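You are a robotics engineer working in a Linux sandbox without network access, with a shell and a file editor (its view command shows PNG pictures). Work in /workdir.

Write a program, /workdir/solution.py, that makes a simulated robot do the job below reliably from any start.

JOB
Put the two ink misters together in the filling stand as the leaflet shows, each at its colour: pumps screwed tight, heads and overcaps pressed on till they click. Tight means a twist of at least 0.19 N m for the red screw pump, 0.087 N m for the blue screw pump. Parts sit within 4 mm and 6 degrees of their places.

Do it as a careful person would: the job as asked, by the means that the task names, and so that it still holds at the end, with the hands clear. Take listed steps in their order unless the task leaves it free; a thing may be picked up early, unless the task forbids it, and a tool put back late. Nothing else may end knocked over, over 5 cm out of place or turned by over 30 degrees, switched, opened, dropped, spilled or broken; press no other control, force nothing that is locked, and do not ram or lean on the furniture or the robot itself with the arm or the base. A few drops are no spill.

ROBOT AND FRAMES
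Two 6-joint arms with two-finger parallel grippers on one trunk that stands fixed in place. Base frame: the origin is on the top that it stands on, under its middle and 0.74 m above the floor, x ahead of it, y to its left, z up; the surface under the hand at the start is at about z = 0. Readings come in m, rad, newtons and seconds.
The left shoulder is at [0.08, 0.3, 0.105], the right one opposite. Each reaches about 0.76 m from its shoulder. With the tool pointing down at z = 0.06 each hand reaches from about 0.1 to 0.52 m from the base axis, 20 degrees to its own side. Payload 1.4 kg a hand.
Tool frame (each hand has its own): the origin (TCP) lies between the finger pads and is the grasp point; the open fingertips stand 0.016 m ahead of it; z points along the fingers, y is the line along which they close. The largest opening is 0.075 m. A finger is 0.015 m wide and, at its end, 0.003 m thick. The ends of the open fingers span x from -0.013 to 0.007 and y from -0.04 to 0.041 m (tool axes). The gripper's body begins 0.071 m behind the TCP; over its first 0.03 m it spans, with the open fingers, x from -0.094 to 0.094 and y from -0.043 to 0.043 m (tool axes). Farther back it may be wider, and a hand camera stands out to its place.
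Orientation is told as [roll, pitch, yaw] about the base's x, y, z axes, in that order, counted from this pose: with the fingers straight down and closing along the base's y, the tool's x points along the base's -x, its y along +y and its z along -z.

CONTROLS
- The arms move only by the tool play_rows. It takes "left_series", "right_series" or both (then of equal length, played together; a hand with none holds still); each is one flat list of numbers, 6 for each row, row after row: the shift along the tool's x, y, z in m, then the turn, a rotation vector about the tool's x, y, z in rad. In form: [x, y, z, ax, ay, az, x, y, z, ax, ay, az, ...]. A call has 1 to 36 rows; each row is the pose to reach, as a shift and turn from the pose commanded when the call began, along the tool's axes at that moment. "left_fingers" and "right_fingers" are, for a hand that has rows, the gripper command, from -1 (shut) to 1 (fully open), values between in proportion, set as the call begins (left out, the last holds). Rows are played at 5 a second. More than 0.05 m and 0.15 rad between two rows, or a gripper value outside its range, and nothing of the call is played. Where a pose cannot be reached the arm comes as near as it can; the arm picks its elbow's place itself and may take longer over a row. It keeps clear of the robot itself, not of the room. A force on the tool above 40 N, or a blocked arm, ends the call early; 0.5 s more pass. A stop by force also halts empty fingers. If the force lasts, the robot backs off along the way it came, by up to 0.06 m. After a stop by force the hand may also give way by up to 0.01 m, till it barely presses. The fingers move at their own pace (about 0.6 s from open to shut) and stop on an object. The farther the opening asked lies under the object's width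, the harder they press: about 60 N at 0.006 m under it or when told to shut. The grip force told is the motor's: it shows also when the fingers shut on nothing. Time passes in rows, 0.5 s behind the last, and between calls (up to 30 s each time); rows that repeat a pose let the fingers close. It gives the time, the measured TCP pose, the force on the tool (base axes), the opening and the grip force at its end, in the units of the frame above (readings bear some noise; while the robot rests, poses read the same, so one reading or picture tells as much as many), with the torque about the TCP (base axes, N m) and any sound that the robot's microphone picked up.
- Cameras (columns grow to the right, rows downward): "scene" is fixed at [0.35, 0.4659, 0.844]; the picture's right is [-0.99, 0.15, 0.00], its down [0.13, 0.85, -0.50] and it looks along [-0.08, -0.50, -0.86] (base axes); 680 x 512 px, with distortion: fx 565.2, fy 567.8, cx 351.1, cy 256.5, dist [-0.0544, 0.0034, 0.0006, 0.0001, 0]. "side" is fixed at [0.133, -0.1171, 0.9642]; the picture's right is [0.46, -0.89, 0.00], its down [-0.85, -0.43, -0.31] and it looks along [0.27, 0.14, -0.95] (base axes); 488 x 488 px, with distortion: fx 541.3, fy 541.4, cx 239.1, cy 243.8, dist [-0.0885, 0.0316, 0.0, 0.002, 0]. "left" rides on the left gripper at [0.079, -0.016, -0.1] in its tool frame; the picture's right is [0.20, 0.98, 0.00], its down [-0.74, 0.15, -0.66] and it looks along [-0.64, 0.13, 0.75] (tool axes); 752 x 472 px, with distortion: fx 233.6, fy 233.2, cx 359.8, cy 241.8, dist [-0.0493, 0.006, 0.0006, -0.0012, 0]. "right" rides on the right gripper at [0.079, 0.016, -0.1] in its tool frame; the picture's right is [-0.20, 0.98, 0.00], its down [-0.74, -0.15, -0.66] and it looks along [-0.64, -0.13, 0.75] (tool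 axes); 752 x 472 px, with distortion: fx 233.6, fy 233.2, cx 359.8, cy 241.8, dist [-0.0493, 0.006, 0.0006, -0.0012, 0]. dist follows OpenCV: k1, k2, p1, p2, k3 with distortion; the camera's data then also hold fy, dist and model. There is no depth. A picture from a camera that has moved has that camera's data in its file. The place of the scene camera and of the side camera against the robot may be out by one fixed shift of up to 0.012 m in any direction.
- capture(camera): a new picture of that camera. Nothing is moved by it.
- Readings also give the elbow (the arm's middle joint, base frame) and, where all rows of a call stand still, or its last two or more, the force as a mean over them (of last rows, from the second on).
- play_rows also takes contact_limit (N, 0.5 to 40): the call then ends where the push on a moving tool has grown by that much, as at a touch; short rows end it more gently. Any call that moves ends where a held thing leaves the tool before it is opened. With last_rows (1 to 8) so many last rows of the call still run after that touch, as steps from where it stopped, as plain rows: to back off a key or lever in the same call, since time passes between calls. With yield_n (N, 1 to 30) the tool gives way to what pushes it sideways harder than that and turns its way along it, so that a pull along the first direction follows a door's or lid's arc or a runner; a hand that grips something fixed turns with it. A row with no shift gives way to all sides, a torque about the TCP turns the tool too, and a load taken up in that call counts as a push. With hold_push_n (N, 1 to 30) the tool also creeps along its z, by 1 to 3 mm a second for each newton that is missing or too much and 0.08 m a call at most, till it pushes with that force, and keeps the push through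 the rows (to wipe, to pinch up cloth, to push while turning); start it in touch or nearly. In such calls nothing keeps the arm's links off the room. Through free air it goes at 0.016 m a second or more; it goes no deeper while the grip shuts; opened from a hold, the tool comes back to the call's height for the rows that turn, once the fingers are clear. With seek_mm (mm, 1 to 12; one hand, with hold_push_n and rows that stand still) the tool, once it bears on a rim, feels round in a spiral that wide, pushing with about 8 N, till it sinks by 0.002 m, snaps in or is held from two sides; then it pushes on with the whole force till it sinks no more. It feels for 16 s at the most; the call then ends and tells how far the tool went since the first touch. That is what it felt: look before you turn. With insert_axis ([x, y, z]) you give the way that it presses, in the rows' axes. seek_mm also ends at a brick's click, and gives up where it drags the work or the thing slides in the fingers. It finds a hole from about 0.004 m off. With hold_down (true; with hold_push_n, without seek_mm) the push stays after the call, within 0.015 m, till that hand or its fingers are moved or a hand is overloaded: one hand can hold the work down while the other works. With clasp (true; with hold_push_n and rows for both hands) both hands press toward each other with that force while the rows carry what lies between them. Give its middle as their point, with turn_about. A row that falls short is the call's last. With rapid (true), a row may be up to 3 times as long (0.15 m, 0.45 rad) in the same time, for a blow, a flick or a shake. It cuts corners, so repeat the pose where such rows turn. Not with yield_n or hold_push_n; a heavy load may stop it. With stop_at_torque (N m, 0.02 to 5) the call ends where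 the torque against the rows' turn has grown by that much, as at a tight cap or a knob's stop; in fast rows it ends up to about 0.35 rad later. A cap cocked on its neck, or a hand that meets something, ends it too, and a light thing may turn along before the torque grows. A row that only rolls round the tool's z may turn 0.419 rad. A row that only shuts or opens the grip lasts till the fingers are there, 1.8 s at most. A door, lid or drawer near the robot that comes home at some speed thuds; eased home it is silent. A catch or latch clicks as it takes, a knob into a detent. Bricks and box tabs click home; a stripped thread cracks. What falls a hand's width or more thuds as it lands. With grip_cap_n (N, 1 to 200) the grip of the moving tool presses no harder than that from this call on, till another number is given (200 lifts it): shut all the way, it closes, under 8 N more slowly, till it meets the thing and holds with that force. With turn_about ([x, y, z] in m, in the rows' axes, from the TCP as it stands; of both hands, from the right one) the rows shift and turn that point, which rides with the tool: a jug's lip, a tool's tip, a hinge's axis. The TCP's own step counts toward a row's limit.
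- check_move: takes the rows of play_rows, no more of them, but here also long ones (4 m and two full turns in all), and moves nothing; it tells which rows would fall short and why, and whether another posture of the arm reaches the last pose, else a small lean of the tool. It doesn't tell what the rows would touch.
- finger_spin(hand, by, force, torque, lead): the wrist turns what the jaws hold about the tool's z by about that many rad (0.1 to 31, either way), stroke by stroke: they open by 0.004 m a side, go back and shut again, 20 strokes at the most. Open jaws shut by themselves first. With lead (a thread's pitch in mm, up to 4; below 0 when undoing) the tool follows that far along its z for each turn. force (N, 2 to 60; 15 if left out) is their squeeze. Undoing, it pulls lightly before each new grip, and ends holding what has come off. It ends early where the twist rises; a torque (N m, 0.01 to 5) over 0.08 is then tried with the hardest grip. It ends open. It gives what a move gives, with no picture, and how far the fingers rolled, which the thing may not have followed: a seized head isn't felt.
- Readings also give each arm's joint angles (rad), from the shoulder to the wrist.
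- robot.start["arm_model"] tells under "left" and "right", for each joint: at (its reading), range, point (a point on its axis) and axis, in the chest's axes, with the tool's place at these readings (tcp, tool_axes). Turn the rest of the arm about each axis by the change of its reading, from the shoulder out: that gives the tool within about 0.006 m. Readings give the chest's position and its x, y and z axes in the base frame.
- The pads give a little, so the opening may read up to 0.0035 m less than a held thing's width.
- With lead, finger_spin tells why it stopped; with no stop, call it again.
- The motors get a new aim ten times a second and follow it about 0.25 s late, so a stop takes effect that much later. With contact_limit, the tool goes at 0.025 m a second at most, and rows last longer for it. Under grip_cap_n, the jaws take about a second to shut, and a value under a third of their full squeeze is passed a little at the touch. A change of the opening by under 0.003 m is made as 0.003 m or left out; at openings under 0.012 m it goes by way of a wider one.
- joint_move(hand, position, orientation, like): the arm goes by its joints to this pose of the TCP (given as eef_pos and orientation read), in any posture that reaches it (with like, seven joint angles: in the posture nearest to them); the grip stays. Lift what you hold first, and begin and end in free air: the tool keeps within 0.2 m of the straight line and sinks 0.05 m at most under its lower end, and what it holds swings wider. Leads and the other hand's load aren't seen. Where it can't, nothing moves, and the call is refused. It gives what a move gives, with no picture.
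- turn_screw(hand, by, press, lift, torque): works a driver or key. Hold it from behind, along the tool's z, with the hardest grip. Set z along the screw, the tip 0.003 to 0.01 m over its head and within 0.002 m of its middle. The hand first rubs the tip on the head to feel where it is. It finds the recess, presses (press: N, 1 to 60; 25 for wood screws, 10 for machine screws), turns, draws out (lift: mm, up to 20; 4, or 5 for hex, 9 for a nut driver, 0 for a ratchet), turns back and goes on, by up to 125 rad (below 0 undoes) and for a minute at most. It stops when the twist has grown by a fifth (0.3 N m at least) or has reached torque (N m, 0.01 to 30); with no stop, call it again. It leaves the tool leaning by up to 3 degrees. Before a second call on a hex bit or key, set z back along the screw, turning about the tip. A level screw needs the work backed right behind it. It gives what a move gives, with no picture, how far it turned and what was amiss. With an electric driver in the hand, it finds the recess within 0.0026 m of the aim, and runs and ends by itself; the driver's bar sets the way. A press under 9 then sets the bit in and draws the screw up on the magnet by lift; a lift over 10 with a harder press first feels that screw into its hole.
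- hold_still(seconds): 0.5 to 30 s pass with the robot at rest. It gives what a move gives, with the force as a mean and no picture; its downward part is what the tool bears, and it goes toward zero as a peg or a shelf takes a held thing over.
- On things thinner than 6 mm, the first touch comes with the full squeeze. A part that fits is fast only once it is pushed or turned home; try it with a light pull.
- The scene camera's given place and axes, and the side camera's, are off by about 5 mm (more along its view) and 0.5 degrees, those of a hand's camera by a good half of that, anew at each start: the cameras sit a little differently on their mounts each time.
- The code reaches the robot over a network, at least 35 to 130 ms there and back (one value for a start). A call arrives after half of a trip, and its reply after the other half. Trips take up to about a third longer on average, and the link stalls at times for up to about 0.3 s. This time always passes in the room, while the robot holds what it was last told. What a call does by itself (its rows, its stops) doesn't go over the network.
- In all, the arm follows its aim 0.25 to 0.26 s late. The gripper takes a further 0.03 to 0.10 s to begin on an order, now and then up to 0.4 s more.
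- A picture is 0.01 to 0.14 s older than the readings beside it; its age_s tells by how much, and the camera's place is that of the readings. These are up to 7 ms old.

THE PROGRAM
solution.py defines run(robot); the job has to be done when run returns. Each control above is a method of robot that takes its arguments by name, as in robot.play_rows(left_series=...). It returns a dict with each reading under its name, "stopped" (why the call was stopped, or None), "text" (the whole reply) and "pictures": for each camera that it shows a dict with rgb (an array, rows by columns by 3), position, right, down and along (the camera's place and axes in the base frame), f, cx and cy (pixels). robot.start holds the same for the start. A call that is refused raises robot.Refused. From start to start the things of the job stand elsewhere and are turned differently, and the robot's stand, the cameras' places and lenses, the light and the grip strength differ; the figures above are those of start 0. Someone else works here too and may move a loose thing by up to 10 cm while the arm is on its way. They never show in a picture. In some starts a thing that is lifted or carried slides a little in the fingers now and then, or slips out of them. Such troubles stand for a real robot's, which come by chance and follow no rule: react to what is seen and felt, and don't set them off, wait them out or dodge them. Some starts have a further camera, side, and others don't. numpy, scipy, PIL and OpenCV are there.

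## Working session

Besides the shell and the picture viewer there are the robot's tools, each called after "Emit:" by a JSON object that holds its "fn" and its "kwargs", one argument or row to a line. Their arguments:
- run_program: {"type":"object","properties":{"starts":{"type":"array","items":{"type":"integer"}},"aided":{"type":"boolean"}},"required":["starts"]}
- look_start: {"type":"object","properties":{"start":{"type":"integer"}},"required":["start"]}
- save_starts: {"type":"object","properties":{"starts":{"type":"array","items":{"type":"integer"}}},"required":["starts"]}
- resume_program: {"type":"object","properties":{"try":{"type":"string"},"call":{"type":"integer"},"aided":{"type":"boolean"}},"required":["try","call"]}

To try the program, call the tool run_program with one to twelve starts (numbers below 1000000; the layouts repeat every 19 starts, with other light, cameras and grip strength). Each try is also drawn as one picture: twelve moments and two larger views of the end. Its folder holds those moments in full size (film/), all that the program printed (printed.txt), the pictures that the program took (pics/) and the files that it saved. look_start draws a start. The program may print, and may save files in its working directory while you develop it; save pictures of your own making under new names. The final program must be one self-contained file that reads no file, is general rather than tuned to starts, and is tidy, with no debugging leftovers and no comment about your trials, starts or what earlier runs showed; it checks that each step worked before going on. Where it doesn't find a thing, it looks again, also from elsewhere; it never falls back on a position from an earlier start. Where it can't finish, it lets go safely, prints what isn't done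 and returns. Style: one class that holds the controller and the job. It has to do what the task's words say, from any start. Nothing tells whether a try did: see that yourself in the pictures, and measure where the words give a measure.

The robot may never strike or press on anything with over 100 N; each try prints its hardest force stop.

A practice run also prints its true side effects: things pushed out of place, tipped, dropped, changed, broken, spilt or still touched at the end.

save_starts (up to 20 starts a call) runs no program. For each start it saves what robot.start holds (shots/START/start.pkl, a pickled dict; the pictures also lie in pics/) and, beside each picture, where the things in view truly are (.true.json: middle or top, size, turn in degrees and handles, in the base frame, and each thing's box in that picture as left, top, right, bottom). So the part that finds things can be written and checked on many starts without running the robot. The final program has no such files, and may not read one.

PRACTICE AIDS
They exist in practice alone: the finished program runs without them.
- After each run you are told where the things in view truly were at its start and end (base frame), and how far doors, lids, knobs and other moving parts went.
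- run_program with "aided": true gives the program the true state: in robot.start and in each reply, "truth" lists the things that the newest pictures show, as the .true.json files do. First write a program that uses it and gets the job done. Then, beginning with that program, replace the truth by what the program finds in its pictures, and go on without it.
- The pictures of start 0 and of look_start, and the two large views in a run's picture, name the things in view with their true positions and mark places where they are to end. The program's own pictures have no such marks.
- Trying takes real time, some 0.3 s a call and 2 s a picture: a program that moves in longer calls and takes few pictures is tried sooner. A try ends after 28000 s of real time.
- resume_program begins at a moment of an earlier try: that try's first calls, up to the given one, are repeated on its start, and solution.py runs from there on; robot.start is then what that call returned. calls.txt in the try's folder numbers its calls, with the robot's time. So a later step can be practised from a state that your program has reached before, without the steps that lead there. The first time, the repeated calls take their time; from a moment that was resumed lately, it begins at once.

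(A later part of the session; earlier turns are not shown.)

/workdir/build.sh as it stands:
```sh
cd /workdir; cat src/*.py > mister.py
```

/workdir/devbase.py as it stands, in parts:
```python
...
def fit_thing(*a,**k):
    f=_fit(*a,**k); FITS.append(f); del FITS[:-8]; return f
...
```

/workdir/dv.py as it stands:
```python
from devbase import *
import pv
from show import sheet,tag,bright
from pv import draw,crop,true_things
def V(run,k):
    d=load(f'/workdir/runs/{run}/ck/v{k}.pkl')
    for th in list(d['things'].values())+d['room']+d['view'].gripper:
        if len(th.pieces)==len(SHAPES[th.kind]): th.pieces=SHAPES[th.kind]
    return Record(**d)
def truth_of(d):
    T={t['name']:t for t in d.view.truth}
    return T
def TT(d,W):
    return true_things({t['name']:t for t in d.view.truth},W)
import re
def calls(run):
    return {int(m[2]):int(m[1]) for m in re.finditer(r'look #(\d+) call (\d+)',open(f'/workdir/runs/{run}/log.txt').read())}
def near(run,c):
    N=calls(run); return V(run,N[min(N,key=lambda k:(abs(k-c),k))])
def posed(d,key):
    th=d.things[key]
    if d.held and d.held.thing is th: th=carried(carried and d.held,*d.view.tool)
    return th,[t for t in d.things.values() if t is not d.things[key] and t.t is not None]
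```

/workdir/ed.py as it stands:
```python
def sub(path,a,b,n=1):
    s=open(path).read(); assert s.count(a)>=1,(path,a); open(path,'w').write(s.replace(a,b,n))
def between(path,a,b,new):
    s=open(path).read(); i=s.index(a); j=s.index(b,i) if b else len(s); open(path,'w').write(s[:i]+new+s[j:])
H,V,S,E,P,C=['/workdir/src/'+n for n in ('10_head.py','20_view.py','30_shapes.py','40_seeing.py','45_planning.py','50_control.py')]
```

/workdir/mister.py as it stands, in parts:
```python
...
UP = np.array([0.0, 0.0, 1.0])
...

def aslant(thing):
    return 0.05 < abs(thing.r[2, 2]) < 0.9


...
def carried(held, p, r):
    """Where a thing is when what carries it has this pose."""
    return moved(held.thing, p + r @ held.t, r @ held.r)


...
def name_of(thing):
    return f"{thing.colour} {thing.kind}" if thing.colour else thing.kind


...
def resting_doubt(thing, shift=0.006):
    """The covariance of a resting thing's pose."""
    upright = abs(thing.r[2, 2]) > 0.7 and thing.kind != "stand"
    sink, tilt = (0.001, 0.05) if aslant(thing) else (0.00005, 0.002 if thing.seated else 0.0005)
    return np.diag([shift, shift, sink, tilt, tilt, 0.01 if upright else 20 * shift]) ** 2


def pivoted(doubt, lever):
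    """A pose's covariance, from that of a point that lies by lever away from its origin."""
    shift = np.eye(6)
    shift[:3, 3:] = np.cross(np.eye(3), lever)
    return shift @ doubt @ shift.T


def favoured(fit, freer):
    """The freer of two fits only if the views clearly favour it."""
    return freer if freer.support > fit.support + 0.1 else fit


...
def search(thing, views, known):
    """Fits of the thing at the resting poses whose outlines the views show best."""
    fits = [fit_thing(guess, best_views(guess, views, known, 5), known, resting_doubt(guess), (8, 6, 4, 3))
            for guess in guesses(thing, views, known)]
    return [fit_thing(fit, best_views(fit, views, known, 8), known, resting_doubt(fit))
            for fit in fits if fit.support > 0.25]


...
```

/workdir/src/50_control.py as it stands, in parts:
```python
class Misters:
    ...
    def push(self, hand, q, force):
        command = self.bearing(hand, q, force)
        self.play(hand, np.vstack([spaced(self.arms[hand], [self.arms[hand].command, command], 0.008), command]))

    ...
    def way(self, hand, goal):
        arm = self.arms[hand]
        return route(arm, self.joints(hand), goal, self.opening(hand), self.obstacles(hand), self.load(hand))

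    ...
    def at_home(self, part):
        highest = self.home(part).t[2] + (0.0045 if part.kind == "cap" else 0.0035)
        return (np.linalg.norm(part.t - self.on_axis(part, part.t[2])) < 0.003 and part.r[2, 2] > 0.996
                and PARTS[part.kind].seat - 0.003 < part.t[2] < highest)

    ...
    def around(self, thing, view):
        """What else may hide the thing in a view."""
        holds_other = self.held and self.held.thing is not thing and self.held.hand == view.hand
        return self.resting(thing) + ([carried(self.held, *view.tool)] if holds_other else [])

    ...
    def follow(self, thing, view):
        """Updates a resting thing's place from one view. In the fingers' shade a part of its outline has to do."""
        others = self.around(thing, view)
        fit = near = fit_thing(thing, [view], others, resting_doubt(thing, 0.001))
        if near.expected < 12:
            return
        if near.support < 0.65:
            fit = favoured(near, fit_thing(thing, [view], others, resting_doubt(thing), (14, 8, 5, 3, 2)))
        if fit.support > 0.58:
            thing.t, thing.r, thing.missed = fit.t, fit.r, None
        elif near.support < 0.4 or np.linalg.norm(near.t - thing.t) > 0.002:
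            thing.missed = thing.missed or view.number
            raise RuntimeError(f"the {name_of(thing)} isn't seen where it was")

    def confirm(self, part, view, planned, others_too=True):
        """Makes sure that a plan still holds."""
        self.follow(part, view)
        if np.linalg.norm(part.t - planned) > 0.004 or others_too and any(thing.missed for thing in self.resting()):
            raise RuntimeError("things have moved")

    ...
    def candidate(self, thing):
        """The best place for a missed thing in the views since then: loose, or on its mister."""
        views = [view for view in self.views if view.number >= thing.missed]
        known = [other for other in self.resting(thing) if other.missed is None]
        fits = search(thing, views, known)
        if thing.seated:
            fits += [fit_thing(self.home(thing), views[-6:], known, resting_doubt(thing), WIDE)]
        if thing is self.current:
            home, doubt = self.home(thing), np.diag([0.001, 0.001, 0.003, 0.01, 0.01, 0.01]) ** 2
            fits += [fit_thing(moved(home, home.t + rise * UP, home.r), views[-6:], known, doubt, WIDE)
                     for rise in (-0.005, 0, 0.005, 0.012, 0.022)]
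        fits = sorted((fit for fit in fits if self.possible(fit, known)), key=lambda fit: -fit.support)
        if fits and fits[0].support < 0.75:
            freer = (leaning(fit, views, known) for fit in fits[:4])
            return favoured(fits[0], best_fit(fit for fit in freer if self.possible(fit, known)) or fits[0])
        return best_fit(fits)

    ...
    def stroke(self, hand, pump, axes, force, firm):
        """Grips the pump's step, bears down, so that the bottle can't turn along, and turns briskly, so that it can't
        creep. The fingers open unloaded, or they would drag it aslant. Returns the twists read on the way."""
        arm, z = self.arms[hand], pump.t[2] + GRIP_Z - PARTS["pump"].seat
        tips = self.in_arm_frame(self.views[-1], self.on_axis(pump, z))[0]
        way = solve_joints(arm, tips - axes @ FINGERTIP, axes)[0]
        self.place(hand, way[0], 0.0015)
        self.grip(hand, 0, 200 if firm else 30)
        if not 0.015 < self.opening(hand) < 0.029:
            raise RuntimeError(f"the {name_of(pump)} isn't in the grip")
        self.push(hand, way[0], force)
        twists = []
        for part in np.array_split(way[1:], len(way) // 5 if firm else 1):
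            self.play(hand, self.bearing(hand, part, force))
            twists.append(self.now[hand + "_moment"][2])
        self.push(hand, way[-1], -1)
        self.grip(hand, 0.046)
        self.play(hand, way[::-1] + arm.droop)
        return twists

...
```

```bash
cd /workdir; grep -A4 "grip .* 0 \(200\|30\) p" runs/069_start46/log.txt | grep "grip .* 0 \(200\|30\) p\|push .* -1\|grip .*0.046" | sed -n 14,40p | cut -c1-110; cat runs/0[3-6]*/log.txt | grep "follow d.*bottle.* 12\. *\] t" | awk '{for(i=1;i<=NF;i++) if($i=="sup"){ if($(i+2) ~ /^0\./) print $0}}' | cut -c1-150 | tail -60; cat runs/0[3-6]*/log.txt | grep -c "follow d.*bottle.* 12\. *\] t"
```

```text
  grip 222 left 0 30 p [341.9  49.2 123.2] l15 F [-0.4  0.4 -0.1] Mz 0.0 op 18.5 g28
  push 225 left . -1 p [345.   49.8 126.9] l14 F [-1.  -0.1 -1. ] Mz 0.02 op 18.5 g28
  grip 226 left 0.046 p [344.6  49.3 127. ] l14 F [ 0.5  0.2 -1.4] Mz 0.02 op 46.2 g0
  grip 231 left 0 200 p [344.3  47.7 124.2] l15 F [-0.8  1.4 -0.6] Mz 0.0 op 18.5 g58
  push 237 left . -1 p [345.   49.3 125.5] l14 F [-1.4  1.2 -1.5] Mz 0.0 op 18.5 g58
  grip 238 left 0.046 p [346.   49.5 126.1] l14 F [ 0.2 -0.4 -1. ] Mz 0.01 op 46.2 g0
  grip 243 left 0 200 p [345.7  47.1 121.8] l15 F [-0.3  0.6  0.8] Mz -0.01 op 18.5 g57
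  push 249 left . -1 p [346.2  50.1 122.1] l14 F [-0.4 -0.4 -1.9] Mz 0.0 op 18.5 g58
  grip 250 left 0.046 p [346.9  49.5 123.1] l14 F [ 0.1 -0.9 -1.1] Mz 0.04 op 46.2 g0
 grip 265 right 0 30 p [ 323.8 -133.4   26.3] l20 F [-0.7  0.2  2.5] Mz -0.03 op 12.9 g26
 grip 296 left 0 30 p [357.6 144.2  27. ] l10 F [-0.8 -0.8  0.1] Mz -0.04 op 13.3 g27
   follow d [0.5 0.9 0. ] sup 0.63 0.65 red bottle [348.9  44.5  12. ] t0.2 TRUE [349.1  44.2  12. ] t0 y-3
   follow d [0.1 0.3 0. ] sup 0.63 0.64 blue bottle [328.4 -45.4  12. ] t0.1 TRUE [329.2 -45.8  12. ] t0 y-32
   follow d [-0.1 -0.2 -0. ] sup 0.64 0.64 blue bottle [328.3 -45.3  12. ] t0.2 TRUE [329.2 -45.8  12. ] t0 y-33
   follow d [-0.  0. -0.] sup 0.64 0.63 blue bottle [328.3 -45.3  12. ] t0.2 TRUE [329.2 -45.8  12. ] t0 y-33
   follow d [ 0. -0.  0.] sup 0.65 0.65 blue bottle [328.4 -45.   12. ] t0.2 TRUE [329.2 -45.8  12. ] t0 y-34
   follow d [0. 0. 0.] sup 0.57 0.58 red bottle [304.1  68.1  12. ] t0.1 TRUE [304.1  68.1  12. ] t0 y-106
   follow d [0. 0. 0.] sup 0.54 0.54 red bottle [304.1  68.1  12. ] t0.1 TRUE [304.1  68.1  12. ] t0 y-106
   follow d [ 0.   0.2 -0. ] sup 0.58 0.58 red bottle [304.1  68.3  12. ] t0.1 TRUE [304.1  68.1  12. ] t0 y-106
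   follow d [ 0.2 -0.   0. ] sup 0.59 0.60 red bottle [304.2  68.3  12. ] t0.1 TRUE [304.1  68.1  12. ] t0 y-106
   follow d [-0.  -0.1  0. ] sup 0.65 0.64 red bottle [304.1  68.2  12. ] t0.1 TRUE [304.1  68.1  12. ] t0 y-106
   follow d [ 0.4 -0.1  0. ] sup 0.64 0.64 red bottle [304.   68.3  12. ] t0.1 TRUE [304.1  68.1  12. ] t0 y-106
   follow d [0. 0. 0.] sup 0.55 0.56 red bottle [304.   68.3  12. ] t0.1 TRUE [304.1  68.1  12. ] t0 y-106
   follow d [0. 0. 0.] sup 0.57 0.57 blue bottle [353.6  58.5  12. ] t0.1 TRUE [354.2  58.3  12. ] t0 y82
   follow d [0. 0. 0.] sup 0.54 0.56 blue bottle [353.6  58.5  12. ] t0.1 TRUE [354.2  58.3  12. ] t0 y82
   follow d [0. 0. 0.] sup 0.57 0.57 blue bottle [353.6  58.5  12. ] t0.1 TRUE [354.2  58.3  12. ] t0 y82
   follow d [0. 0. 0.] sup 0.50 0.52 blue bottle [353.6  58.5  12. ] t0.1 TRUE [354.2  58.3  12. ] t0 y82
   follow d [0.4 0.  0. ] sup 0.63 0.63 red bottle [288.9 145.9  12. ] t0.1 TRUE [289.2 145.2  12. ] t0 y123
   follow d [-0.2  0.  -0. ] sup 0.64 0.64 blue bottle [291.1  66.1  12. ] t0.1 TRUE [292.2  67.1  12. ] t0 y25
 follow d [1.6 0.4 0. ] sup 0.64 0.63 red bottle [328.2  47.2  12.2] t0.2 TRUE [329.3  46.3  12. ] t0 y65
   follow d [0. 0. 0.] sup 0.37 0.48 blue bottle [281.7  57.7  12. ] t0.1 TRUE [281.3  63.5  14.8] t11 y-138
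   follow d [0. 0. 0.] sup 0.38 0.45 red bottle [327.6 146.   12. ] t0.1 TRUE [329.6 145.6  12. ] t1 y129
   follow d [-2.1 -0.7 -0. ] sup 0.65 0.66 red bottle [325.8 143.8  12.9] t3.3 TRUE [330.2 145.1  12. ] t0 y133
   follow d [-0.1 -0.7 -0. ] sup 0.60 0.60 red bottle [325.7 143.1  12.8] t3.2 TRUE [330.2 145.1  12. ] t0 y133
   follow d [5.8 3.4 0. ] sup 0.50 0.62 blue bottle [292.3 -80.6  12. ] t0.1 TRUE [287.8 -83.5  20. ] t1 y-153
   follow d [0. 0. 0.] sup 0.51 0.52 blue bottle [292.5 -80.8  12. ] t0.1 TRUE [291.5 -82.2  19. ] t2 y-153
   follow d [0. 0. 0.] sup 0.48 0.50 blue bottle [292.5 -80.8  12. ] t0.1 TRUE [292.2 -81.8  19.1] t3 y-153
   follow d [0. 0. 0.] sup 0.51 0.58 blue bottle [333.3  96.5  12. ] t0.0 TRUE [327.9  95.3  14.4] t8 y56
   follow d [0. 0. 0.] sup 0.58 0.62 blue bottle [334.3  96.1  12. ] t0.1 TRUE [326.4  90.7  14.4] t8 y49
   follow d [0. 0. 0.] sup 0.56 0.61 blue bottle [334.5  94.9  12. ] t0.0 TRUE [326.1  90.8  14.4] t8 y48
   follow d [0. 0. 0.] sup 0.54 0.60 blue bottle [333.   95.1  12. ] t0.0 TRUE [326.2  90.8  14.4] t8 y49
   follow d [0. 0. 0.] sup 0.38 0.55 blue bottle [334.6  95.5  12. ] t0.0 TRUE [328.5  95.5  14.4] t8 y52
   follow d [0. 0. 0.] sup 0.45 0.55 blue bottle [333.3  96.5  13.7] t1.0 TRUE [335.1  96.   12. ] t0 y52
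   follow d [ 0.9  1.7 -0. ] sup 0.61 0.64 red bottle [289.8   7.2  12. ] t0.1 TRUE [290.1   6.1  12. ] t0 y-178
 follow d [-0.1 -0.3  0. ] sup 0.65 0.65 blue bottle [332.5  96.   12. ] t0.1 TRUE [333.2  95.3  12. ] t0 y53
   follow d [ 1.  0. -0.] sup 0.64 0.63 blue bottle [333.4  96.4  12. ] t0.1 TRUE [333.2  96.3  12. ] t0 y-119
 follow d [ 0.3  0.6 -0. ] sup 0.63 0.63 blue bottle [239.8  54.9  12. ] t0.0 TRUE [240.2  54.2  12. ] t0 y-11
   follow d [0. 0. 0.] sup 0.57 0.58 red bottle [237.8 -34.8  12.2] t0.2 TRUE [237.2 -35.8  12. ] t0 y73
   follow d [-0.2  0.3  0. ] sup 0.59 0.60 blue bottle [239.5  55.3  12. ] t0.0 TRUE [240.2  54.2  12. ] t0 y-11
   follow d [ 0.2  0.1 -0. ] sup 0.63 0.60 blue bottle [239.7  55.4  12. ] t0.0 TRUE [240.2  54.2  12. ] t0 y-11
   follow d [-0.1  0.1  0. ] sup 0.64 0.65 blue bottle [239.6  55.5  12. ] t0.0 TRUE [240.2  54.2  12. ] t0 y-11
   follow d [0. 0. 0.] sup 0.57 0.57 blue bottle [239.6  55.5  12. ] t0.0 TRUE [240.2  54.2  12. ] t0 y-11
   follow d [ 0.6 -0.  -0. ] sup 0.60 0.60 blue bottle [240.3  55.5  12. ] t0.0 TRUE [240.2  54.2  12. ] t0 y-11
   follow d [0. 0. 0.] sup 0.54 0.54 blue bottle [240.3  55.5  12. ] t0.0 TRUE [240.2  54.2  12. ] t0 y-11
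   follow d [0. 0. 0.] sup 0.57 0.57 blue bottle [240.3  55.5  12. ] t0.0 TRUE [240.2  54.2  12. ] t0 y-11
   follow d [0. 0. 0.] sup 0.57 0.58 blue bottle [327.5 -45.7  12.1] t0.1 TRUE [328.2 -44.7  12. ] t0 y-29
   follow d [-0.1  0.2 -0. ] sup 0.61 0.64 blue bottle [327.4 -45.6  12.1] t0.1 TRUE [328.2 -44.7  12. ] t0 y-29
   follow d [-0.  -0.1 -0. ] sup 0.64 0.62 blue bottle [327.4 -45.6  12.1] t0.1 TRUE [328.2 -44.7  12. ] t0 y-29
   follow d [ 0.4  0.2 -0. ] sup 0.61 0.63 blue bottle [280.4  33.   12. ] t0.1 TRUE [280.2  32.2  12. ] t0 y25
   follow d [ 0.2 -0.1  0. ] sup 0.60 0.62 blue bottle [280.5  32.8  12. ] t0.1 TRUE [280.2  32.2  12. ] t0 y25
   follow d [-0. -0.  0.] sup 0.61 0.59 blue bottle [280.5  32.8  12. ] t0.1 TRUE [280.2  32.2  12. ] t0 y25
   follow d [0. 0. 0.] sup 0.55 0.58 blue bottle [349.6  -3.5  12. ] t0.3 TRUE [349.2  -3.9  12. ] t0 y-61
   follow d [-0.8  0.8  0. ] sup 0.65 0.64 blue bottle [344.   48.9  12.1] t0.1 TRUE [345.1  48.1  12. ] t0 y53
   follow d [ 1.1 -0.2  0. ] sup 0.63 0.63 blue bottle [345.2  48.7  12.1] t0.2 TRUE [345.1  48.1  12. ] t0 y53
   follow d [0. 0. 0.] sup 0.57 0.56 blue bottle [345.2  48.7  12.1] t0.2 TRUE [345.1  48.1  12. ] t0 y53
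   follow d [-0.6 -0.1  0. ] sup 0.65 0.66 blue bottle [344.6  48.6  12.2] t0.2 TRUE [345.1  48.1  12. ] t0 y53
   follow d [0. 0. 0.] sup 0.56 0.56 blue bottle [344.5  48.6  12.3] t0.3 TRUE [345.1  48.1  12. ] t0 y53
 follow d [ 1.2 -4.9  0. ] sup 0.42 0.62 red bottle [409.8 -19.1  12. ] t0.1 TRUE [406.7 -21.8  14.4] t8 y56
   follow d [0. 0. 0.] sup 0.56 0.55 blue bottle [344.7  50.   12.1] t0.1 TRUE [346.1  49.1  12. ] t0 y42
   follow d [0. 0. 0.] sup 0.54 0.48 blue bottle [344.7  50.   12.1] t0.1 TRUE [346.1  49.1  12. ] t0 y42
   follow d [0.  0.4 0. ] sup 0.60 0.61 blue bottle [344.7  50.4  12.1] t0.1 TRUE [346.1  49.1  12. ] t0 y42
2435
```

```bash
cd /workdir; cat > /tmp/x.py <<'E'
from dv import *
import glob
rows=[]
for f in sorted(glob.glob('runs/0[3-6]*/log.txt')):
    run=f.split('/')[1]; last=None
    for l in open(f):
        m=re.search(r'look #(\d+)',l)
        if m: last=int(m[1])
        m=re.search(r'follow d.*sup (0\.\d+) (0\.\d+) (red|blue) bottle \[.* (1\d\.\d?) *\] t.*TRUE.* t(\d+) y',l)
        if m: rows.append((run,last,m[3],int(m[5]),m[1],m[2]))
for run,k,c,t,a,b in rows:
    try: d=V(run,k)
    except Exception as e: continue
    for th in list(d.things.values())+d.room: vars(th).setdefault('joined',False)
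    th=d.things['bottle',c]
    if not th.seated: continue
    others=d.room+[o for o in d.things.values() if o is not th and o.t is not None and not o.joined and not (d.held and d.held.thing is o)]+([carried(d.held,*d.view.tool)] if d.held else [])
    near_=fit_thing(th,[d.view],others,resting_doubt(th,0.001))
    out=[]
    f=fit_thing(th,[d.view],others,pivoted(np.diag([0.001,0.001,0.002,0.08,0.08,0.01])**2,0.015*UP),(14,8,5,3,2))
    print(run,k,c,'TRUE t%d'%t,'near %.2f wide %s'%(near_.support,b),'lean %.2f t%.1f z%.1f'%(f.support,np.degrees(np.arccos(f.r[2,2])),f.t[2]*1000),'<<<' if t>4 else '', '!!' if f.support>near_.support+0.1 and f.r[2,2]<0.997 else '')
E
sh py /tmp/x.py > /tmp/o.txt 2>&1; wc -l /tmp/o.txt; grep '<<<\|!!' /tmp/o.txt; awk '{print $11}' /tmp/o.txt | tr -d t | sort -n | tr '\n' ' '
```

```text
76 /tmp/o.txt
047_start26 145 blue TRUE t11 near 0.37 wide 0.48 lean 0.85 t10.7 z15.2 <<< !!
052_start31 79 blue TRUE t8 near 0.52 wide 0.58 lean 0.76 t7.1 z13.6 <<< !!
052_start31 95 blue TRUE t8 near 0.57 wide 0.62 lean 0.82 t7.0 z13.2 <<< !!
052_start31 103 blue TRUE t8 near 0.56 wide 0.61 lean 0.78 t7.4 z13.4 <<< !!
052_start31 128 blue TRUE t8 near 0.54 wide 0.60 lean 0.77 t6.9 z13.4 <<< !!
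052_start31 144 blue TRUE t8 near 0.38 wide 0.55 lean 0.80 t7.8 z13.7 <<< !!
069_start46 47 red TRUE t8 near 0.42 wide 0.62 lean 0.75 t6.9 z13.6 <<< !!
0.52 0.52 0.53 0.57 0.57 0.58 0.58 0.60 0.61 0.61 0.61 0.61 0.62 0.63 0.63 0.64 0.64 0.64 0.64 0.64 0.65 0.65 0.65 0.65 0.65 0.66 0.66 0.66 0.67 0.67 0.67 0.67 0.67 0.68 0.69 0.69 0.69 0.71 0.71 0.71 0.72 0.73 0.73 0.74 0.74 0.74 0.75 0.76 0.76 0.76 0.76 0.76 0.76 0.77 0.77 0.78 0.78 0.79 0.79 0.80 0.80 0.80 0.81 0.81 0.82 0.82 0.82 0.84 0.84 0.85 0.85 0.85 0.86 0.86 0.87 0.87 
```

```bash
cd /workdir; awk '/look #70 /{f=1} /look #82 /{f=0} f' runs/052_start31/log.txt | grep -v "^ *place\|^ *glide" | cut -c1-150; echo ......; awk '/look #139 /{f=1} /look #147 /{f=0} f' runs/047_start26/log.txt | grep -v "^ *place\|^ *glide" | cut -c1-150
```

```text
 look #70 call 254 left  
found blue pump [422.1 -46.8  82. ] t0.0 TRUE [422.3 -46.7  82.5] t0 y-90
pick blue_pump
 grip 255 left 0.035 p [420.3 -40.1 141.6] l33 F [ 3.4 -2.6  1. ] Mz -0.03 op 35.3 g0
 fly 256 left . p [420.4 -43.9 195.1] l32 F [-2.   2.1 -2.3] Mz -0.02 op 35.3 g0
 look #71 call 257 left  
 follow d [-0.  -0.1  0. ] sup 0.85 blue pump [422.1 -46.9  82. ] t0.0 TRUE [422.3 -46.7  82.5] t0 y-90
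 look #72 call 261 left  
 follow d [0.2 0.2 0. ] sup 0.77 blue pump [422.3 -46.7  82. ] t0.0 TRUE [422.3 -46.7  82.5] t0 y-90
 look #73 call 263 left  
 follow d [0. 0. 0.] sup 0.52 0.51 blue pump [422.3 -46.7  82. ] t0.0 TRUE [422.3 -46.7  82.5] t0 y-90
 grip 264 left 0 18 p [417.3 -43.6 100.7] l30 F [ 2.  -2.3  0.8] Mz 0.0 op 26.2 g15
 look #74 call 265 left  
== CK 266 t=653 real 648 blue pump
put
 fly 267 left . p [327.6  99.  197.8] l29 F [ 1.4 -1.8  1.6] Mz 0.04 op 26.2 g15
 enter -0.063 0.098 0.0015 0.009 0 0.002
  aim left blue_pump 0.098 0.0015 -0.063 [0. 0. 0.]
   look #75 call 268 left  
   hold SLID [ 3.3 -0.4 -0.5] [ 0. 14.  0.] sup 0.59 0.60 0.72 0.48 0.15 /62 blue pump [329.4  97.7 178.2] t14.6 TRUE [332.3  95.3 179.5] t0 y-89
   follow d [-0.  -0.1  0. ] sup 0.72 blue bottle [333.4  96.4  12. ] t0.0 TRUE [334.3  96.3  12. ] t0 y51
   look #76 call 273 left  
   hold sup 0.70 /67 blue pump [333.2  97.8 166.9] t1.0 TRUE [339.3  89.  168.9] t15 y-90
   follow d [0.  0.1 0. ] sup 0.81 blue bottle [333.4  96.5  12. ] t0.0 TRUE [334.3  96.3  12. ] t0 y51
  swing 274 left [52.2  0.4 63.5] 0.01487 p [330.2 100.  170.7] l42 F [-0.5 -0.4 -0.6] Mz 0.0 op 26.2 g15
  look #77 call 275 left  
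 enter 0 0.098 0.0006 0.005 7 0.0017
  aim left blue_pump 0.098 0.0006 0 [0. 0. 0.]
   look #78 call 276 left  
   hold sup 0.70 /67 blue pump [335.2  96.2 151.4] t1.7 TRUE [340.3  87.9 154.1] t12 y-90
   follow d [-0.1 -0.   0. ] sup 0.75 blue bottle [333.3  96.5  12. ] t0.0 TRUE [334.3  96.3  12. ] t0 y51
   look #79 call 281 left  
   hold sup 0.61 0.64 0.64 0.09 0.24 /63 blue pump [334.5  96.1 105.2] t1.3 TRUE [340.3  86.7 107.9] t16 y-90
   follow d [0. 0. 0.] sup 0.51 0.58 blue bottle [333.3  96.5  12. ] t0.0 TRUE [327.9  95.3  14.4] t8 y56
!!  the blue bottle isn't seen where it was
recover
== CK 282 t=704 real 717 blue pump
look_at [333.3  96.5  75.7]
 fly 283 left . p [330.5 127.4 162.3] l33 F [ 1.8 -0.9  0.7] Mz 0.05 op 26.2 g15
 look #80 call 284 left  
look_at [333.3  96.5  75.7]
 fly 285 left . p [303.5  90.7 161.1] l33 F [ 0.1 -2.2  1.2] Mz 0.02 op 26.2 g16
 look #81 call 286 left  
look_at [335.1  96.7  75.7]
 fly 287 left . p [340.2 128.3 171.6] l35 F [-0.4  0.3  0.8] Mz 0.02 op 26.2 g15
......
   look #139 call 507 right  
   hold sup 0.71 /60 blue pump [280.   57.3 166.6] t0.9 TRUE [282.5  58.3 166.4] t6 y172
   follow d [-0.2 -0.3 -0. ] sup 0.90 blue bottle [282.2  57.6  12. ] t0.1 TRUE [281.2  58.   12. ] t0 y-136
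  swing 508 right [73.   0.2 28.6] 0.01465 p [272.   57.8 175.7] l76 F [ 0.1 -1.4  2. ] Mz 0.06 op 26.2 g15
  look #140 call 509 right  
  swing 510 right [73.   0.2 28.6] -0.008 p [272.2  55.8 181.5] l76 F [ 0.4  0.8 -1.1] Mz -0.01 op 26.2 g14
  aim right blue_pump 0.098 0.0015 -0.063 [ 1.9  0.5 -0. ]
   look #141 call 511 right  
   hold sup 0.72 /60 blue pump [281.7  57.9 166.7] t1.3 TRUE [283.5  59.3 166.4] t6 y172
   follow d [0.2 0.1 0. ] sup 0.87 blue bottle [282.4  57.7  12. ] t0.1 TRUE [281.2  58.   12. ] t0 y-136
   look #142 call 515 right  
   hold sup 0.63 0.62 0.53 0.33 0.02 /60 blue pump [283.8  58.1 167. ] t0.8 TRUE [285.5  59.3 167.4] t6 y172
   follow d [-0.3  0.  -0. ] sup 0.90 blue bottle [282.1  57.7  12. ] t0.1 TRUE [281.2  58.   12. ] t0 y-136
  swing 516 right [73.   0.2 28.6] 0.01499 p [275.2  58.4 167.3] l75 F [-0.4 -1.5  0. ] Mz 0.06 op 26.2 g14
  look #143 call 517 right  
 enter 0 0.098 0.0006 0.005 7 0.0017
  aim right blue_pump 0.098 0.0006 0 [0. 0. 0.]
   look #144 call 518 right  
   hold sup 0.73 /60 blue pump [284.   60.4 152.7] t1.2 TRUE [285.7  60.2 152.4] t5 y172
   follow d [-0.4  0.   0. ] sup 0.76 blue bottle [281.7  57.7  12. ] t0.1 TRUE [281.2  58.   12. ] t0 y-136
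   look #145 call 523 right  
   hold sup 0.64 0.64 0.64 0.32 0.21 /57 blue pump [282.4  59.6 104.9] t1.6 TRUE [285.1  61.5 105.2] t11 y171
   follow d [0. 0. 0.] sup 0.37 0.48 blue bottle [281.7  57.7  12. ] t0.1 TRUE [281.3  63.5  14.8] t11 y-138
!!  the blue bottle isn't seen where it was
recover
== CK 524 t=1445 real 670 blue pump
look_at [281.7  57.8  75.7]
 fly 525 right . p [285.8  28.7 166.2] l34 F [-2.3 -1.3 -2.3] Mz -0.03 op 26.2 g14
 look #146 call 526 right  
look_at [281.7  57.8  75.7]
 fly 527 right . p [259.1  35.2 160.2] l32 F [2.1 2.2 1.3] Mz 0.06 op 26.2 g14
```

```bash
cd /workdir; grep -n "^WIDE\|WIDE *=" src/*.py; cat > /tmp/x.py <<'E'
from ed import *
between(C,'''        others = self.around(thing, view)
        fit = near''','''    def confirm(''','''        others, reaches, wedged = self.around(thing, view), (14, 8, 5, 3, 2), False
        fit = near = fit_thing(thing, [view], others, resting_doubt(thing, 0.001))
        if near.expected < 12:
            return
        if near.support < 0.65:
            fit = favoured(near, fit_thing(thing, [view], others, resting_doubt(thing), reaches))
            wedged = thing.seated and not plumb(favoured(fit, fit_thing(thing, [view], others, WEDGING, reaches)))
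        if fit.support > 0.58 and not wedged:
            thing.t, thing.r, thing.missed = fit.t, fit.r, None
        elif wedged or near.support < 0.4 or np.linalg.norm(near.t - thing.t) > 0.002:
            thing.missed = thing.missed or view.number
            raise RuntimeError(f"the {name_of(thing)} isn't seen where it was")

''')
sub(C,"and part.r[2, 2] > 0.996\n","and plumb(part)\n")
sub(S,"def aslant(thing):",'''def plumb(thing):
    return thing.r[2, 2] > 0.996


def aslant(thing):''')
sub(E,"def favoured(fit, freer):",'''def wedging_doubt():
    """The covariance of a bottle's pose that may have tipped in its hole."""
    return pivoted(np.diag([0.001, 0.001, 0.002, 0.08, 0.08, 0.01]) ** 2, 0.015 * UP)


def favoured(fit, freer):''')
sub(C,'''            wedged = thing.seated and not plumb(favoured(fit, fit_thing(thing, [view], others, WEDGING, reaches)))
''','''            if thing.seated:
                wedged = not plumb(favoured(fit, fit_thing(thing, [view], others, wedging_doubt(), reaches)))
''')
sub(C,"self.push(hand, way[-1], -1)","self.push(hand, way[-1], -1 if firm else 0)")
E
sh py /tmp/x.py; sh build.sh; awk 'length>120' src/*.py; grep -n "def pivoted\|def favoured\|def aslant" src/*.py
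```

```text
src/40_seeing.py:5:EDGE_BIAS, WIDE = 0.3, (9, 6, 4, 3, 2)
src/30_shapes.py:66:def aslant(thing):
src/40_seeing.py:113:def pivoted(doubt, lever):
src/40_seeing.py:125:def favoured(fit, freer):
```

Emit:
{"fn": "resume_program", "kwargs": {
  "try": "061_start46",
  "call": 194,
  "aided": true
}}

```text
start 46: the program ran to its end; ended at 1785 s after 462 calls; force stops 0; side effects: none; picture: runs/070_start46/film.png
truly, at the start (base frame, m): filling stand middle [0.378, 0.035, 0.023], turned 136.0 degrees; red spray bottle middle [0.27, -0.188, 0.051], turned 120.0 degrees; blue spray bottle middle [0.389, 0.215, 0.051], turned -108.0 degrees; red screw pump middle [0.412, -0.262, 0.066], turned -88.0 degrees; red spray head middle [0.317, -0.119, 0.014], turned -94.0 degrees; red overcap middle [0.326, 0.211, 0.023], turned -90.0 degrees; blue screw pump middle [0.413, -0.196, 0.066], turned -90.0 degrees; blue spray head middle [0.355, 0.156, 0.014], turned -60.0 degrees; blue overcap middle [0.462, -0.088, 0.021], turned 70.0 degrees; pump rack middle [0.414, -0.229, 0.045], turned -90.0 degrees; mister project board middle [0.345, 0.011, 0.004], turned -90.0 degrees; mister leaflet middle [0.625, 0.0, 0.133], turned -90.0 degrees
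truly, at the end (base frame, m): filling stand middle [0.378, 0.035, 0.023], turned 135.0 degrees; red spray bottle middle [0.404, -0.003, 0.055], turned -107.0 degrees; blue spray bottle middle [0.341, 0.06, 0.055], turned 42.0 degrees; red screw pump middle [0.404, -0.003, 0.072], turned 95.0 degrees; red spray head middle [0.404, -0.003, 0.121], turned -155.0 degrees; red overcap middle [0.404, -0.003, 0.12], turned -169.0 degrees; blue screw pump middle [0.341, 0.06, 0.072], turned 121.0 degrees; blue spray head middle [0.341, 0.06, 0.121], turned -117.0 degrees; blue overcap middle [0.341, 0.06, 0.12], turned -165.0 degrees; pump rack middle [0.414, -0.229, 0.045], turned -90.0 degrees; mister project board middle [0.345, 0.011, 0.004], turned -90.0 degrees
Both misters are put together.
calls 594 t 1785 138:the red bottle isn't seen where it was; 211:the red bottle doesn't go in
```

```bash
cd /workdir; awk '/blue pump/ && /== CK/{exit} {print}' runs/070_start46/log.txt | grep -v "^ *place\|^ *glide\|follow d.*stand\|^ *look #[0-9]* call [0-9]* [a-z]* *$" | cut -c1-150 | head -130
```

```text
== CK 134 t=484 real 1 red pump
screw red_pump
 grip 135 right 0.046 p [409.3 -17.3 129.5] l26 F [1.1 0.1 0.1] Mz -0.03 op 45.9 g0
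 fly 137 right . p [408.9 -16.8 163.1] l26 F [-2.9 -1.9 -1.7] Mz 0.01 op 45.9 g0
 follow d [0. 0. 0.] sup 0.42 0.62 0.74 red bottle [408.6 -14.1  12. ] t0.1 TRUE [406.7 -21.8  14.4] t8 y56
 inspect sup 0.74/48 red pump [408.6 -14.1  89.5] t0.1 TRUE [410.1 -21.2  90.3] t8 y-90 REL 14
!!  the red bottle isn't seen where it was
recover
 push 139 right . 0 p [409.3 -17.4 162.4] l25 F [-2.7 -1.7 -1.7] Mz 0.0 op 45.9 g0
 grip 140 right 0.0459 p [409.3 -17.5 162.5] l25 F [-2.2 -0.9 -0.8] Mz -0.03 op 45.9 g0
== CK 140 t=492 real 5 red pump
look_at [408.6 -14.1  86.1]
 fly 141 right . p [401.1 -15.  131.2] l33 F [2.1 2.5 0.2] Mz 0.02 op 45.9 g0
 look #48 call 142 right  ['red bottle']
look_at [408.6 -14.1  86.1]
 fly 143 right . p [ 266.  -366.8  163.5] l2 F [1.6 0.2 0.8] Mz -0.03 op 45.9 g0
 fly 144 left . p [403.6   1.5 144. ] l34 F [-1.8  1.7 -1.3] Mz -0.02 op 50.0 g0
found red bottle [409.1  -9.1  14.8] t8.8 TRUE [406.9 -21.9  14.4] t8 y56
pick red_bottle
 grip 146 right 0.05 p [ 266.  -366.4  163. ] l2 F [2.7 0.6 0.4] Mz 0.02 op 50.0 g0
 fly 147 left . p [267.1 348.1 169. ] l4 F [2.  0.5 1.6] Mz 0.03 op 50.0 g0
 fly 148 right . p [411.3 -25.7 138.6] l28 F [ 0.  -0.4  1. ] Mz -0.05 op 50.0 g0
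 follow d [ 0.3 -1.5  0. ] sup 0.86 red bottle [409.4 -10.6  14.8] t8.8 TRUE [406.9 -21.9  14.4] t8 y56
 follow d [ 0.  -0.2  0. ] sup 0.88 red bottle [409.5 -10.8  14.9] t8.8 TRUE [406.9 -21.9  14.4] t8 y56
 follow d [ 0.1 -0.1 -0. ] sup 0.70 red bottle [409.6 -10.9  14.9] t8.8 TRUE [406.9 -21.9  14.4] t8 y56
 grip 157 right 0 20 p [409.1 -21.7  70. ] l29 F [ 0.2 -0.1  1.8] Mz -0.03 op 33.7 g17
== CK 159 t=549 real 36 red bottle
put
 fly 160 right . p [404.2 -20.  130.7] l20 F [1.  0.2 0.9] Mz 0.01 op 33.7 g17
 enter 0 0.038 0.0006 0.008 0 0.003
  aim right red_bottle 0.038 0.0006 0 [0. 0. 0.]
   hold SLID [ 1.  -0.2  0.8] [-0.   3.7 -0. ] sup 0.48 0.63 0.72 0.29 0.13 /107 red bottle [408.2 -16.3  72.1] t3.7 TRUE [403.6 -17.   72.5] t9 y9
   hold sup 0.71 0.72 0.72 0.29 0.09 /111 red bottle [409.8 -12.5  43.6] t0.6 TRUE [405.6 -14.4  43.2] t5 y10
   hold sup 0.74 /111 red bottle [410.3 -11.9  43.7] t0.8 TRUE [405.6 -13.4  43.2] t5 y10
  swing 168 right [15.1  0.  56.6] 0.0137 p [404.2 -17.6  93.9] l24 F [-2.  -2.2  1.9] Mz 0.01 op 33.7 g17
  swing 170 right [15.1  0.  56.6] -0.008 p [405.1 -18.2 102.6] l25 F [ 1.5  1.2 -0.7] Mz 0.05 op 33.7 g16
  aim right red_bottle 0.038 0.0006 0 [-0.6 -0.5  0. ]
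   hold sup 0.66 0.70 0.70 0.30 0.12 /111 red bottle [412.2 -11.   44.9] t0.9 TRUE [406.9 -12.4  44.2] t6 y9
   hold sup 0.71 0.70 0.69 0.29 0.11 /111 red bottle [410.3 -13.3  43. ] t0.6 TRUE [404.9 -15.3  43.2] t6 y9
  swing 176 right [15.   0.5 56.6] 0.01302 p [402.9 -19.6  94.3] l24 F [-2.5 -1.2  1.7] Mz -0.03 op 33.3 g17
  swing 178 right [15.   0.5 56.6] -0.008 p [403.4 -19.9 103.6] l25 F [-0.1  1.4 -1.3] Mz 0.04 op 33.3 g18
  aim right red_bottle 0.038 0.0006 0 [ 0.6  0.5 -0. ]
   hold sup 0.70 0.73 0.71 0.34 0.14 /111 red bottle [410.9 -12.9  45.9] t0.9 TRUE [404.9 -14.4  45.2] t6 y9
   hold sup 0.70 0.71 0.71 0.32 0.12 /111 red bottle [411.2 -11.5  44.2] t0.7 TRUE [405.9 -13.4  44.2] t6 y9
  swing 184 right [14.9  0.3 56.1] 0.01417 p [403.8 -18.   93.7] l24 F [-2.7 -2.5  1.1] Mz 0.02 op 33.3 g17
  swing 186 right [14.9  0.3 56.1] -0.008 p [404.3 -17.9 104.7] l25 F [ 0.9  1.8 -0.5] Mz -0.02 op 33.3 g17
  aim right red_bottle 0.038 0.0006 0 [0. 0. 0.]
   hold sup 0.69 0.67 0.71 0.33 0.12 /111 red bottle [411.9 -11.1  47.4] t1.0 TRUE [405.9 -13.4  47.2] t6 y9
   hold sup 0.71 /111 red bottle [411.1 -12.6  43.2] t0.7 TRUE [405.2 -14.5  42.3] t7 y9
  swing 191 right [15.   0.2 56.1] 0.01317 p [403.7 -18.5  93.8] l24 F [-2.4 -1.9  2.8] Mz 0.01 op 33.3 g18
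  swing 193 right [15.   0.2 56.1] -0.008 p [403.7 -18.  103.5] l25 F [ 1.6  1.9 -0.5] Mz 0.03 op 33.3 g18
  aim right red_bottle 0.038 0.0006 0 [-0.5  0.6  0. ]
   hold sup 0.69 0.72 0.73 0.34 0.13 /111 red bottle [411.8 -12.1  46. ] t1.0 TRUE [406.  -13.4  45.2] t6 y9
   hold sup 0.68 0.70 0.71 0.31 0.13 /111 red bottle [409.4 -11.3  43.1] t0.6 TRUE [403.2 -12.5  42.3] t7 y9
   hold sup 0.69 0.72 0.70 0.31 0.14 /111 red bottle [410.6 -11.7  43.8] t0.8 TRUE [404.2 -13.6  43.3] t7 y9
  swing 201 right [15.   0.  56.2] 0.01381 p [403.  -17.9  93.9] l24 F [-2.7 -1.6  3.1] Mz -0.01 op 33.3 g17
  swing 203 right [15.   0.  56.2] -0.008 p [404.4 -18.3 107.2] l25 F [2.  1.1 0.9] Mz 0.0 op 33.3 g17
  aim right red_bottle 0.038 0.0006 0 [ 0.5 -0.6 -0. ]
   hold sup 0.67 0.72 0.69 0.30 0.16 /111 red bottle [412.1 -10.8  50.6] t1.6 TRUE [405.2 -13.3  50.3] t7 y8
   hold sup 0.64 0.67 0.66 0.32 0.14 /111 red bottle [411.6 -13.   43.9] t0.7 TRUE [404.4 -14.5  43.4] t8 y8
  swing 209 right [15.  -0.  56.1] 0.01394 p [404.5 -19.3  93.3] l24 F [-2.6 -2.3  1.9] Mz 0.0 op 33.3 g17
  swing 211 right [15.  -0.  56.1] -0.008 p [405.9 -18.8 102. ] l25 F [ 1.5  1.9 -1.2] Mz 0.01 op 32.9 g16
!!  the red bottle doesn't go in
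recover
== CK 212 t=707 real 167 red bottle
put
 fly 213 right . p [403.  -21.5 126.8] l24 F [1.  0.9 0.7] Mz 0.0 op 32.9 g16
 enter 0 0.038 0.0006 0.008 0 0.003
  aim right red_bottle 0.038 0.0006 0 [0. 0. 0.]
   hold sup 0.62 0.62 0.65 0.30 0.13 /111 red bottle [409.7 -15.3  69.2] t0.3 TRUE [401.9 -16.6  68.7] t10 y7
   hold sup 0.65 0.64 0.65 0.29 0.15 /111 red bottle [411.  -11.9  43.6] t0.7 TRUE [402.6 -13.5  43.5] t9 y7
  swing 220 right [14.9  0.2 56. ] 0.0136 p [403.4 -18.1  93.4] l24 F [-1.1 -1.   2.5] Mz -0.05 op 32.9 g18
  swing 222 right [14.9  0.2 56. ] -0.008 p [404.6 -19.1 102.3] l25 F [0.  0.9 0.3] Mz -0.02 op 32.9 g18
  aim right red_bottle 0.038 0.0006 0 [-0.6 -0.5  0. ]
   hold sup 0.58 0.57 0.62 0.31 0.15 /110 red bottle [411.3 -11.7  45.4] t1.0 TRUE [402.7 -13.4  44.5] t9 y7
   hold sup 0.60 0.60 0.64 0.34 0.14 /111 red bottle [410.9 -13.4  44.4] t0.8 TRUE [402.7 -15.5  43.5] t9 y7
   hold sup 0.62 0.64 0.64 0.30 0.14 /111 red bottle [410.  -12.5  43.7] t0.8 TRUE [401.7 -14.5  42.5] t9 y7
  swing 231 right [14.8 -0.1 55.6] 0.01366 p [403.1 -19.1  93.6] l24 F [-2.7 -1.9  1.6] Mz -0.01 op 32.9 g17
  swing 233 right [14.8 -0.1 55.6] -0.008 p [403.1 -18.5 101.4] l25 F [2.3 1.2 0.3] Mz 0.0 op 32.9 g16
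  aim right red_bottle 0.038 0.0006 0 [ 0.6  0.5 -0. ]
   hold sup 0.60 0.60 0.64 0.33 0.15 /111 red bottle [410.7 -12.1  44.5] t0.8 TRUE [402.  -14.3  43.7] t10 y6
   hold sup 0.62 0.62 0.64 0.28 0.15 /112 red bottle [411.3 -10.8  46.6] t1.1 TRUE [402.  -13.5  45.7] t10 y6
  swing 239 right [15.  -0.1 55.7] 0.01659 p [402.6 -16.7  92.9] l24 F [-3.1 -1.3  2.6] Mz 0.03 op 32.9 g17
  swing 241 right [15.  -0.1 55.7] -0.008 p [404.  -17.4 101.3] l25 F [ 1.3  1.5 -1.2] Mz -0.01 op 32.9 g16
  aim right red_bottle 0.038 0.0006 0 [0. 0. 0.]
   hold sup 0.58 0.61 0.66 0.28 0.15 /112 red bottle [411.3 -10.9  44. ] t0.7 TRUE [402.  -12.4  43.7] t10 y6
   hold sup 0.62 0.63 0.63 0.27 0.14 /112 red bottle [411.  -12.5  44.3] t0.7 TRUE [401.9 -14.4  43.7] t10 y6
  swing 247 right [15.   0.2 55.5] 0.01431 p [403.2 -18.4  93.4] l24 F [-2.8 -2.5  1.7] Mz 0.0 op 32.9 g16
  swing 249 right [15.   0.2 55.5] -0.008 p [405.  -19.8  99.2] l25 F [ 1.2  1.1 -0.8] Mz 0.02 op 32.9 g16
  aim right red_bottle 0.038 0.0006 0 [-0.5  0.6 -0. ]
   hold SLID [ 5.3  0.1 -2.3] [-0.   5.5  0.1] sup 0.57 0.62 0.69 0.27 0.12 /111 red bottle [406.7 -16.4  42.2] t5.2 TRUE [402.  -14.4  41.7] t10 y6
   hold sup 0.63 0.61 0.64 0.10 0.15 /124 red bottle [411.1 -12.3  44.5] t0.8 TRUE [407.7 -13.   43.2] t5 y6
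   hold sup 0.65 0.67 0.66 0.20 0.16 /124 red bottle [410.1 -11.5  44.1] t0.7 TRUE [406.7 -12.   43.2] t5 y6
  swing 257 right [20.3  0.2 52.9] 0.01409 p [404.4 -16.4  89.2] l29 F [-2.  -1.4  0.1] Mz -0.01 op 32.9 g16
 push 260 right . 3 p [406.2 -14.4  74.8] l30 F [ 0.9 -0.4  5. ] Mz -0.01 op 32.9 g17
 push 261 right . 0 p [407.2 -15.3  75.3] l30 F [-1.6 -0.7  0. ] Mz 0.01 op 32.9 g16
 release
  grip 262 right 0.05 p [407.1 -15.1  75.3] l30 F [ 0.9 -0.2  0.2] Mz -0.01 op 50.0 g0
 look #91 call 264 right  ['red bottle']
 inspect sup 0.87/104 red bottle [409.1 -12.6  12. ] t0.0 TRUE [409.4 -12.7  12. ] t0 y4 
== CK 264 t=863 real 311 red bottle
== CK 264 t=863 real 311 red pump
screw red_pump
 grip 265 right 0.046 p [406.7 -15.6 123.2] l29 F [-0.7 -1.3 -0.9] Mz 0.0 op 45.9 g0
 fly 266 right . p [408.6 -16.8 164.7] l26 F [-3.7 -1.  -1.3] Mz -0.03 op 45.9 g0
 follow d [ 0.2 -0.3  0. ] sup 0.89 red bottle [409.3 -12.8  12. ] t0.0 TRUE [409.4 -12.7  12. ] t0 y4
 inspect sup 0.78/43 red pump [409.3 -12.8  89.7] t0.1 TRUE [409.4 -12.7  89.5] t0 y-143 REL 13
  grip 272 right 0 200 p [410.6 -16.9 120.7] l26 F [1.6 0.6 0.9] Mz 0.03 op 18.5 g58
  push 273 right . 32.9 p [406.8 -19.5 107.7] l25 F [-1.2 -0.2 29.3] Mz 0.05 op 18.5 g58
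  push 277 right . -1 p [402.9  -8.2 121.8] l25 F [-0.6  0.1 -2.6] Mz -0.03 op 18.5 g58
  grip 278 right 0.046 p [403.2  -8.  122.4] l25 F [ 0.4  0.4 -1.4] Mz -0.01 op 45.5 g0
 stroke 279 right red_pump . 32.9 -> [0.5, 0.42, 0.44] p [408.9 -15.6 128.3] l26 F [-2.8 -1.9 -1.5] Mz -0.08 op 45.5 g0
 follow d [0.4 0.9 0. ] sup 0.85 red bottle [409.8 -12.   12. ] t0.0 TRUE [410.4 -11.7  12. ] t0 y-105
 inspect sup 0.81/28 red pump [409.8 -12.   88.8] t0.1 TRUE [410.4 -11.7  88.5] t0 y96 REL 1
```

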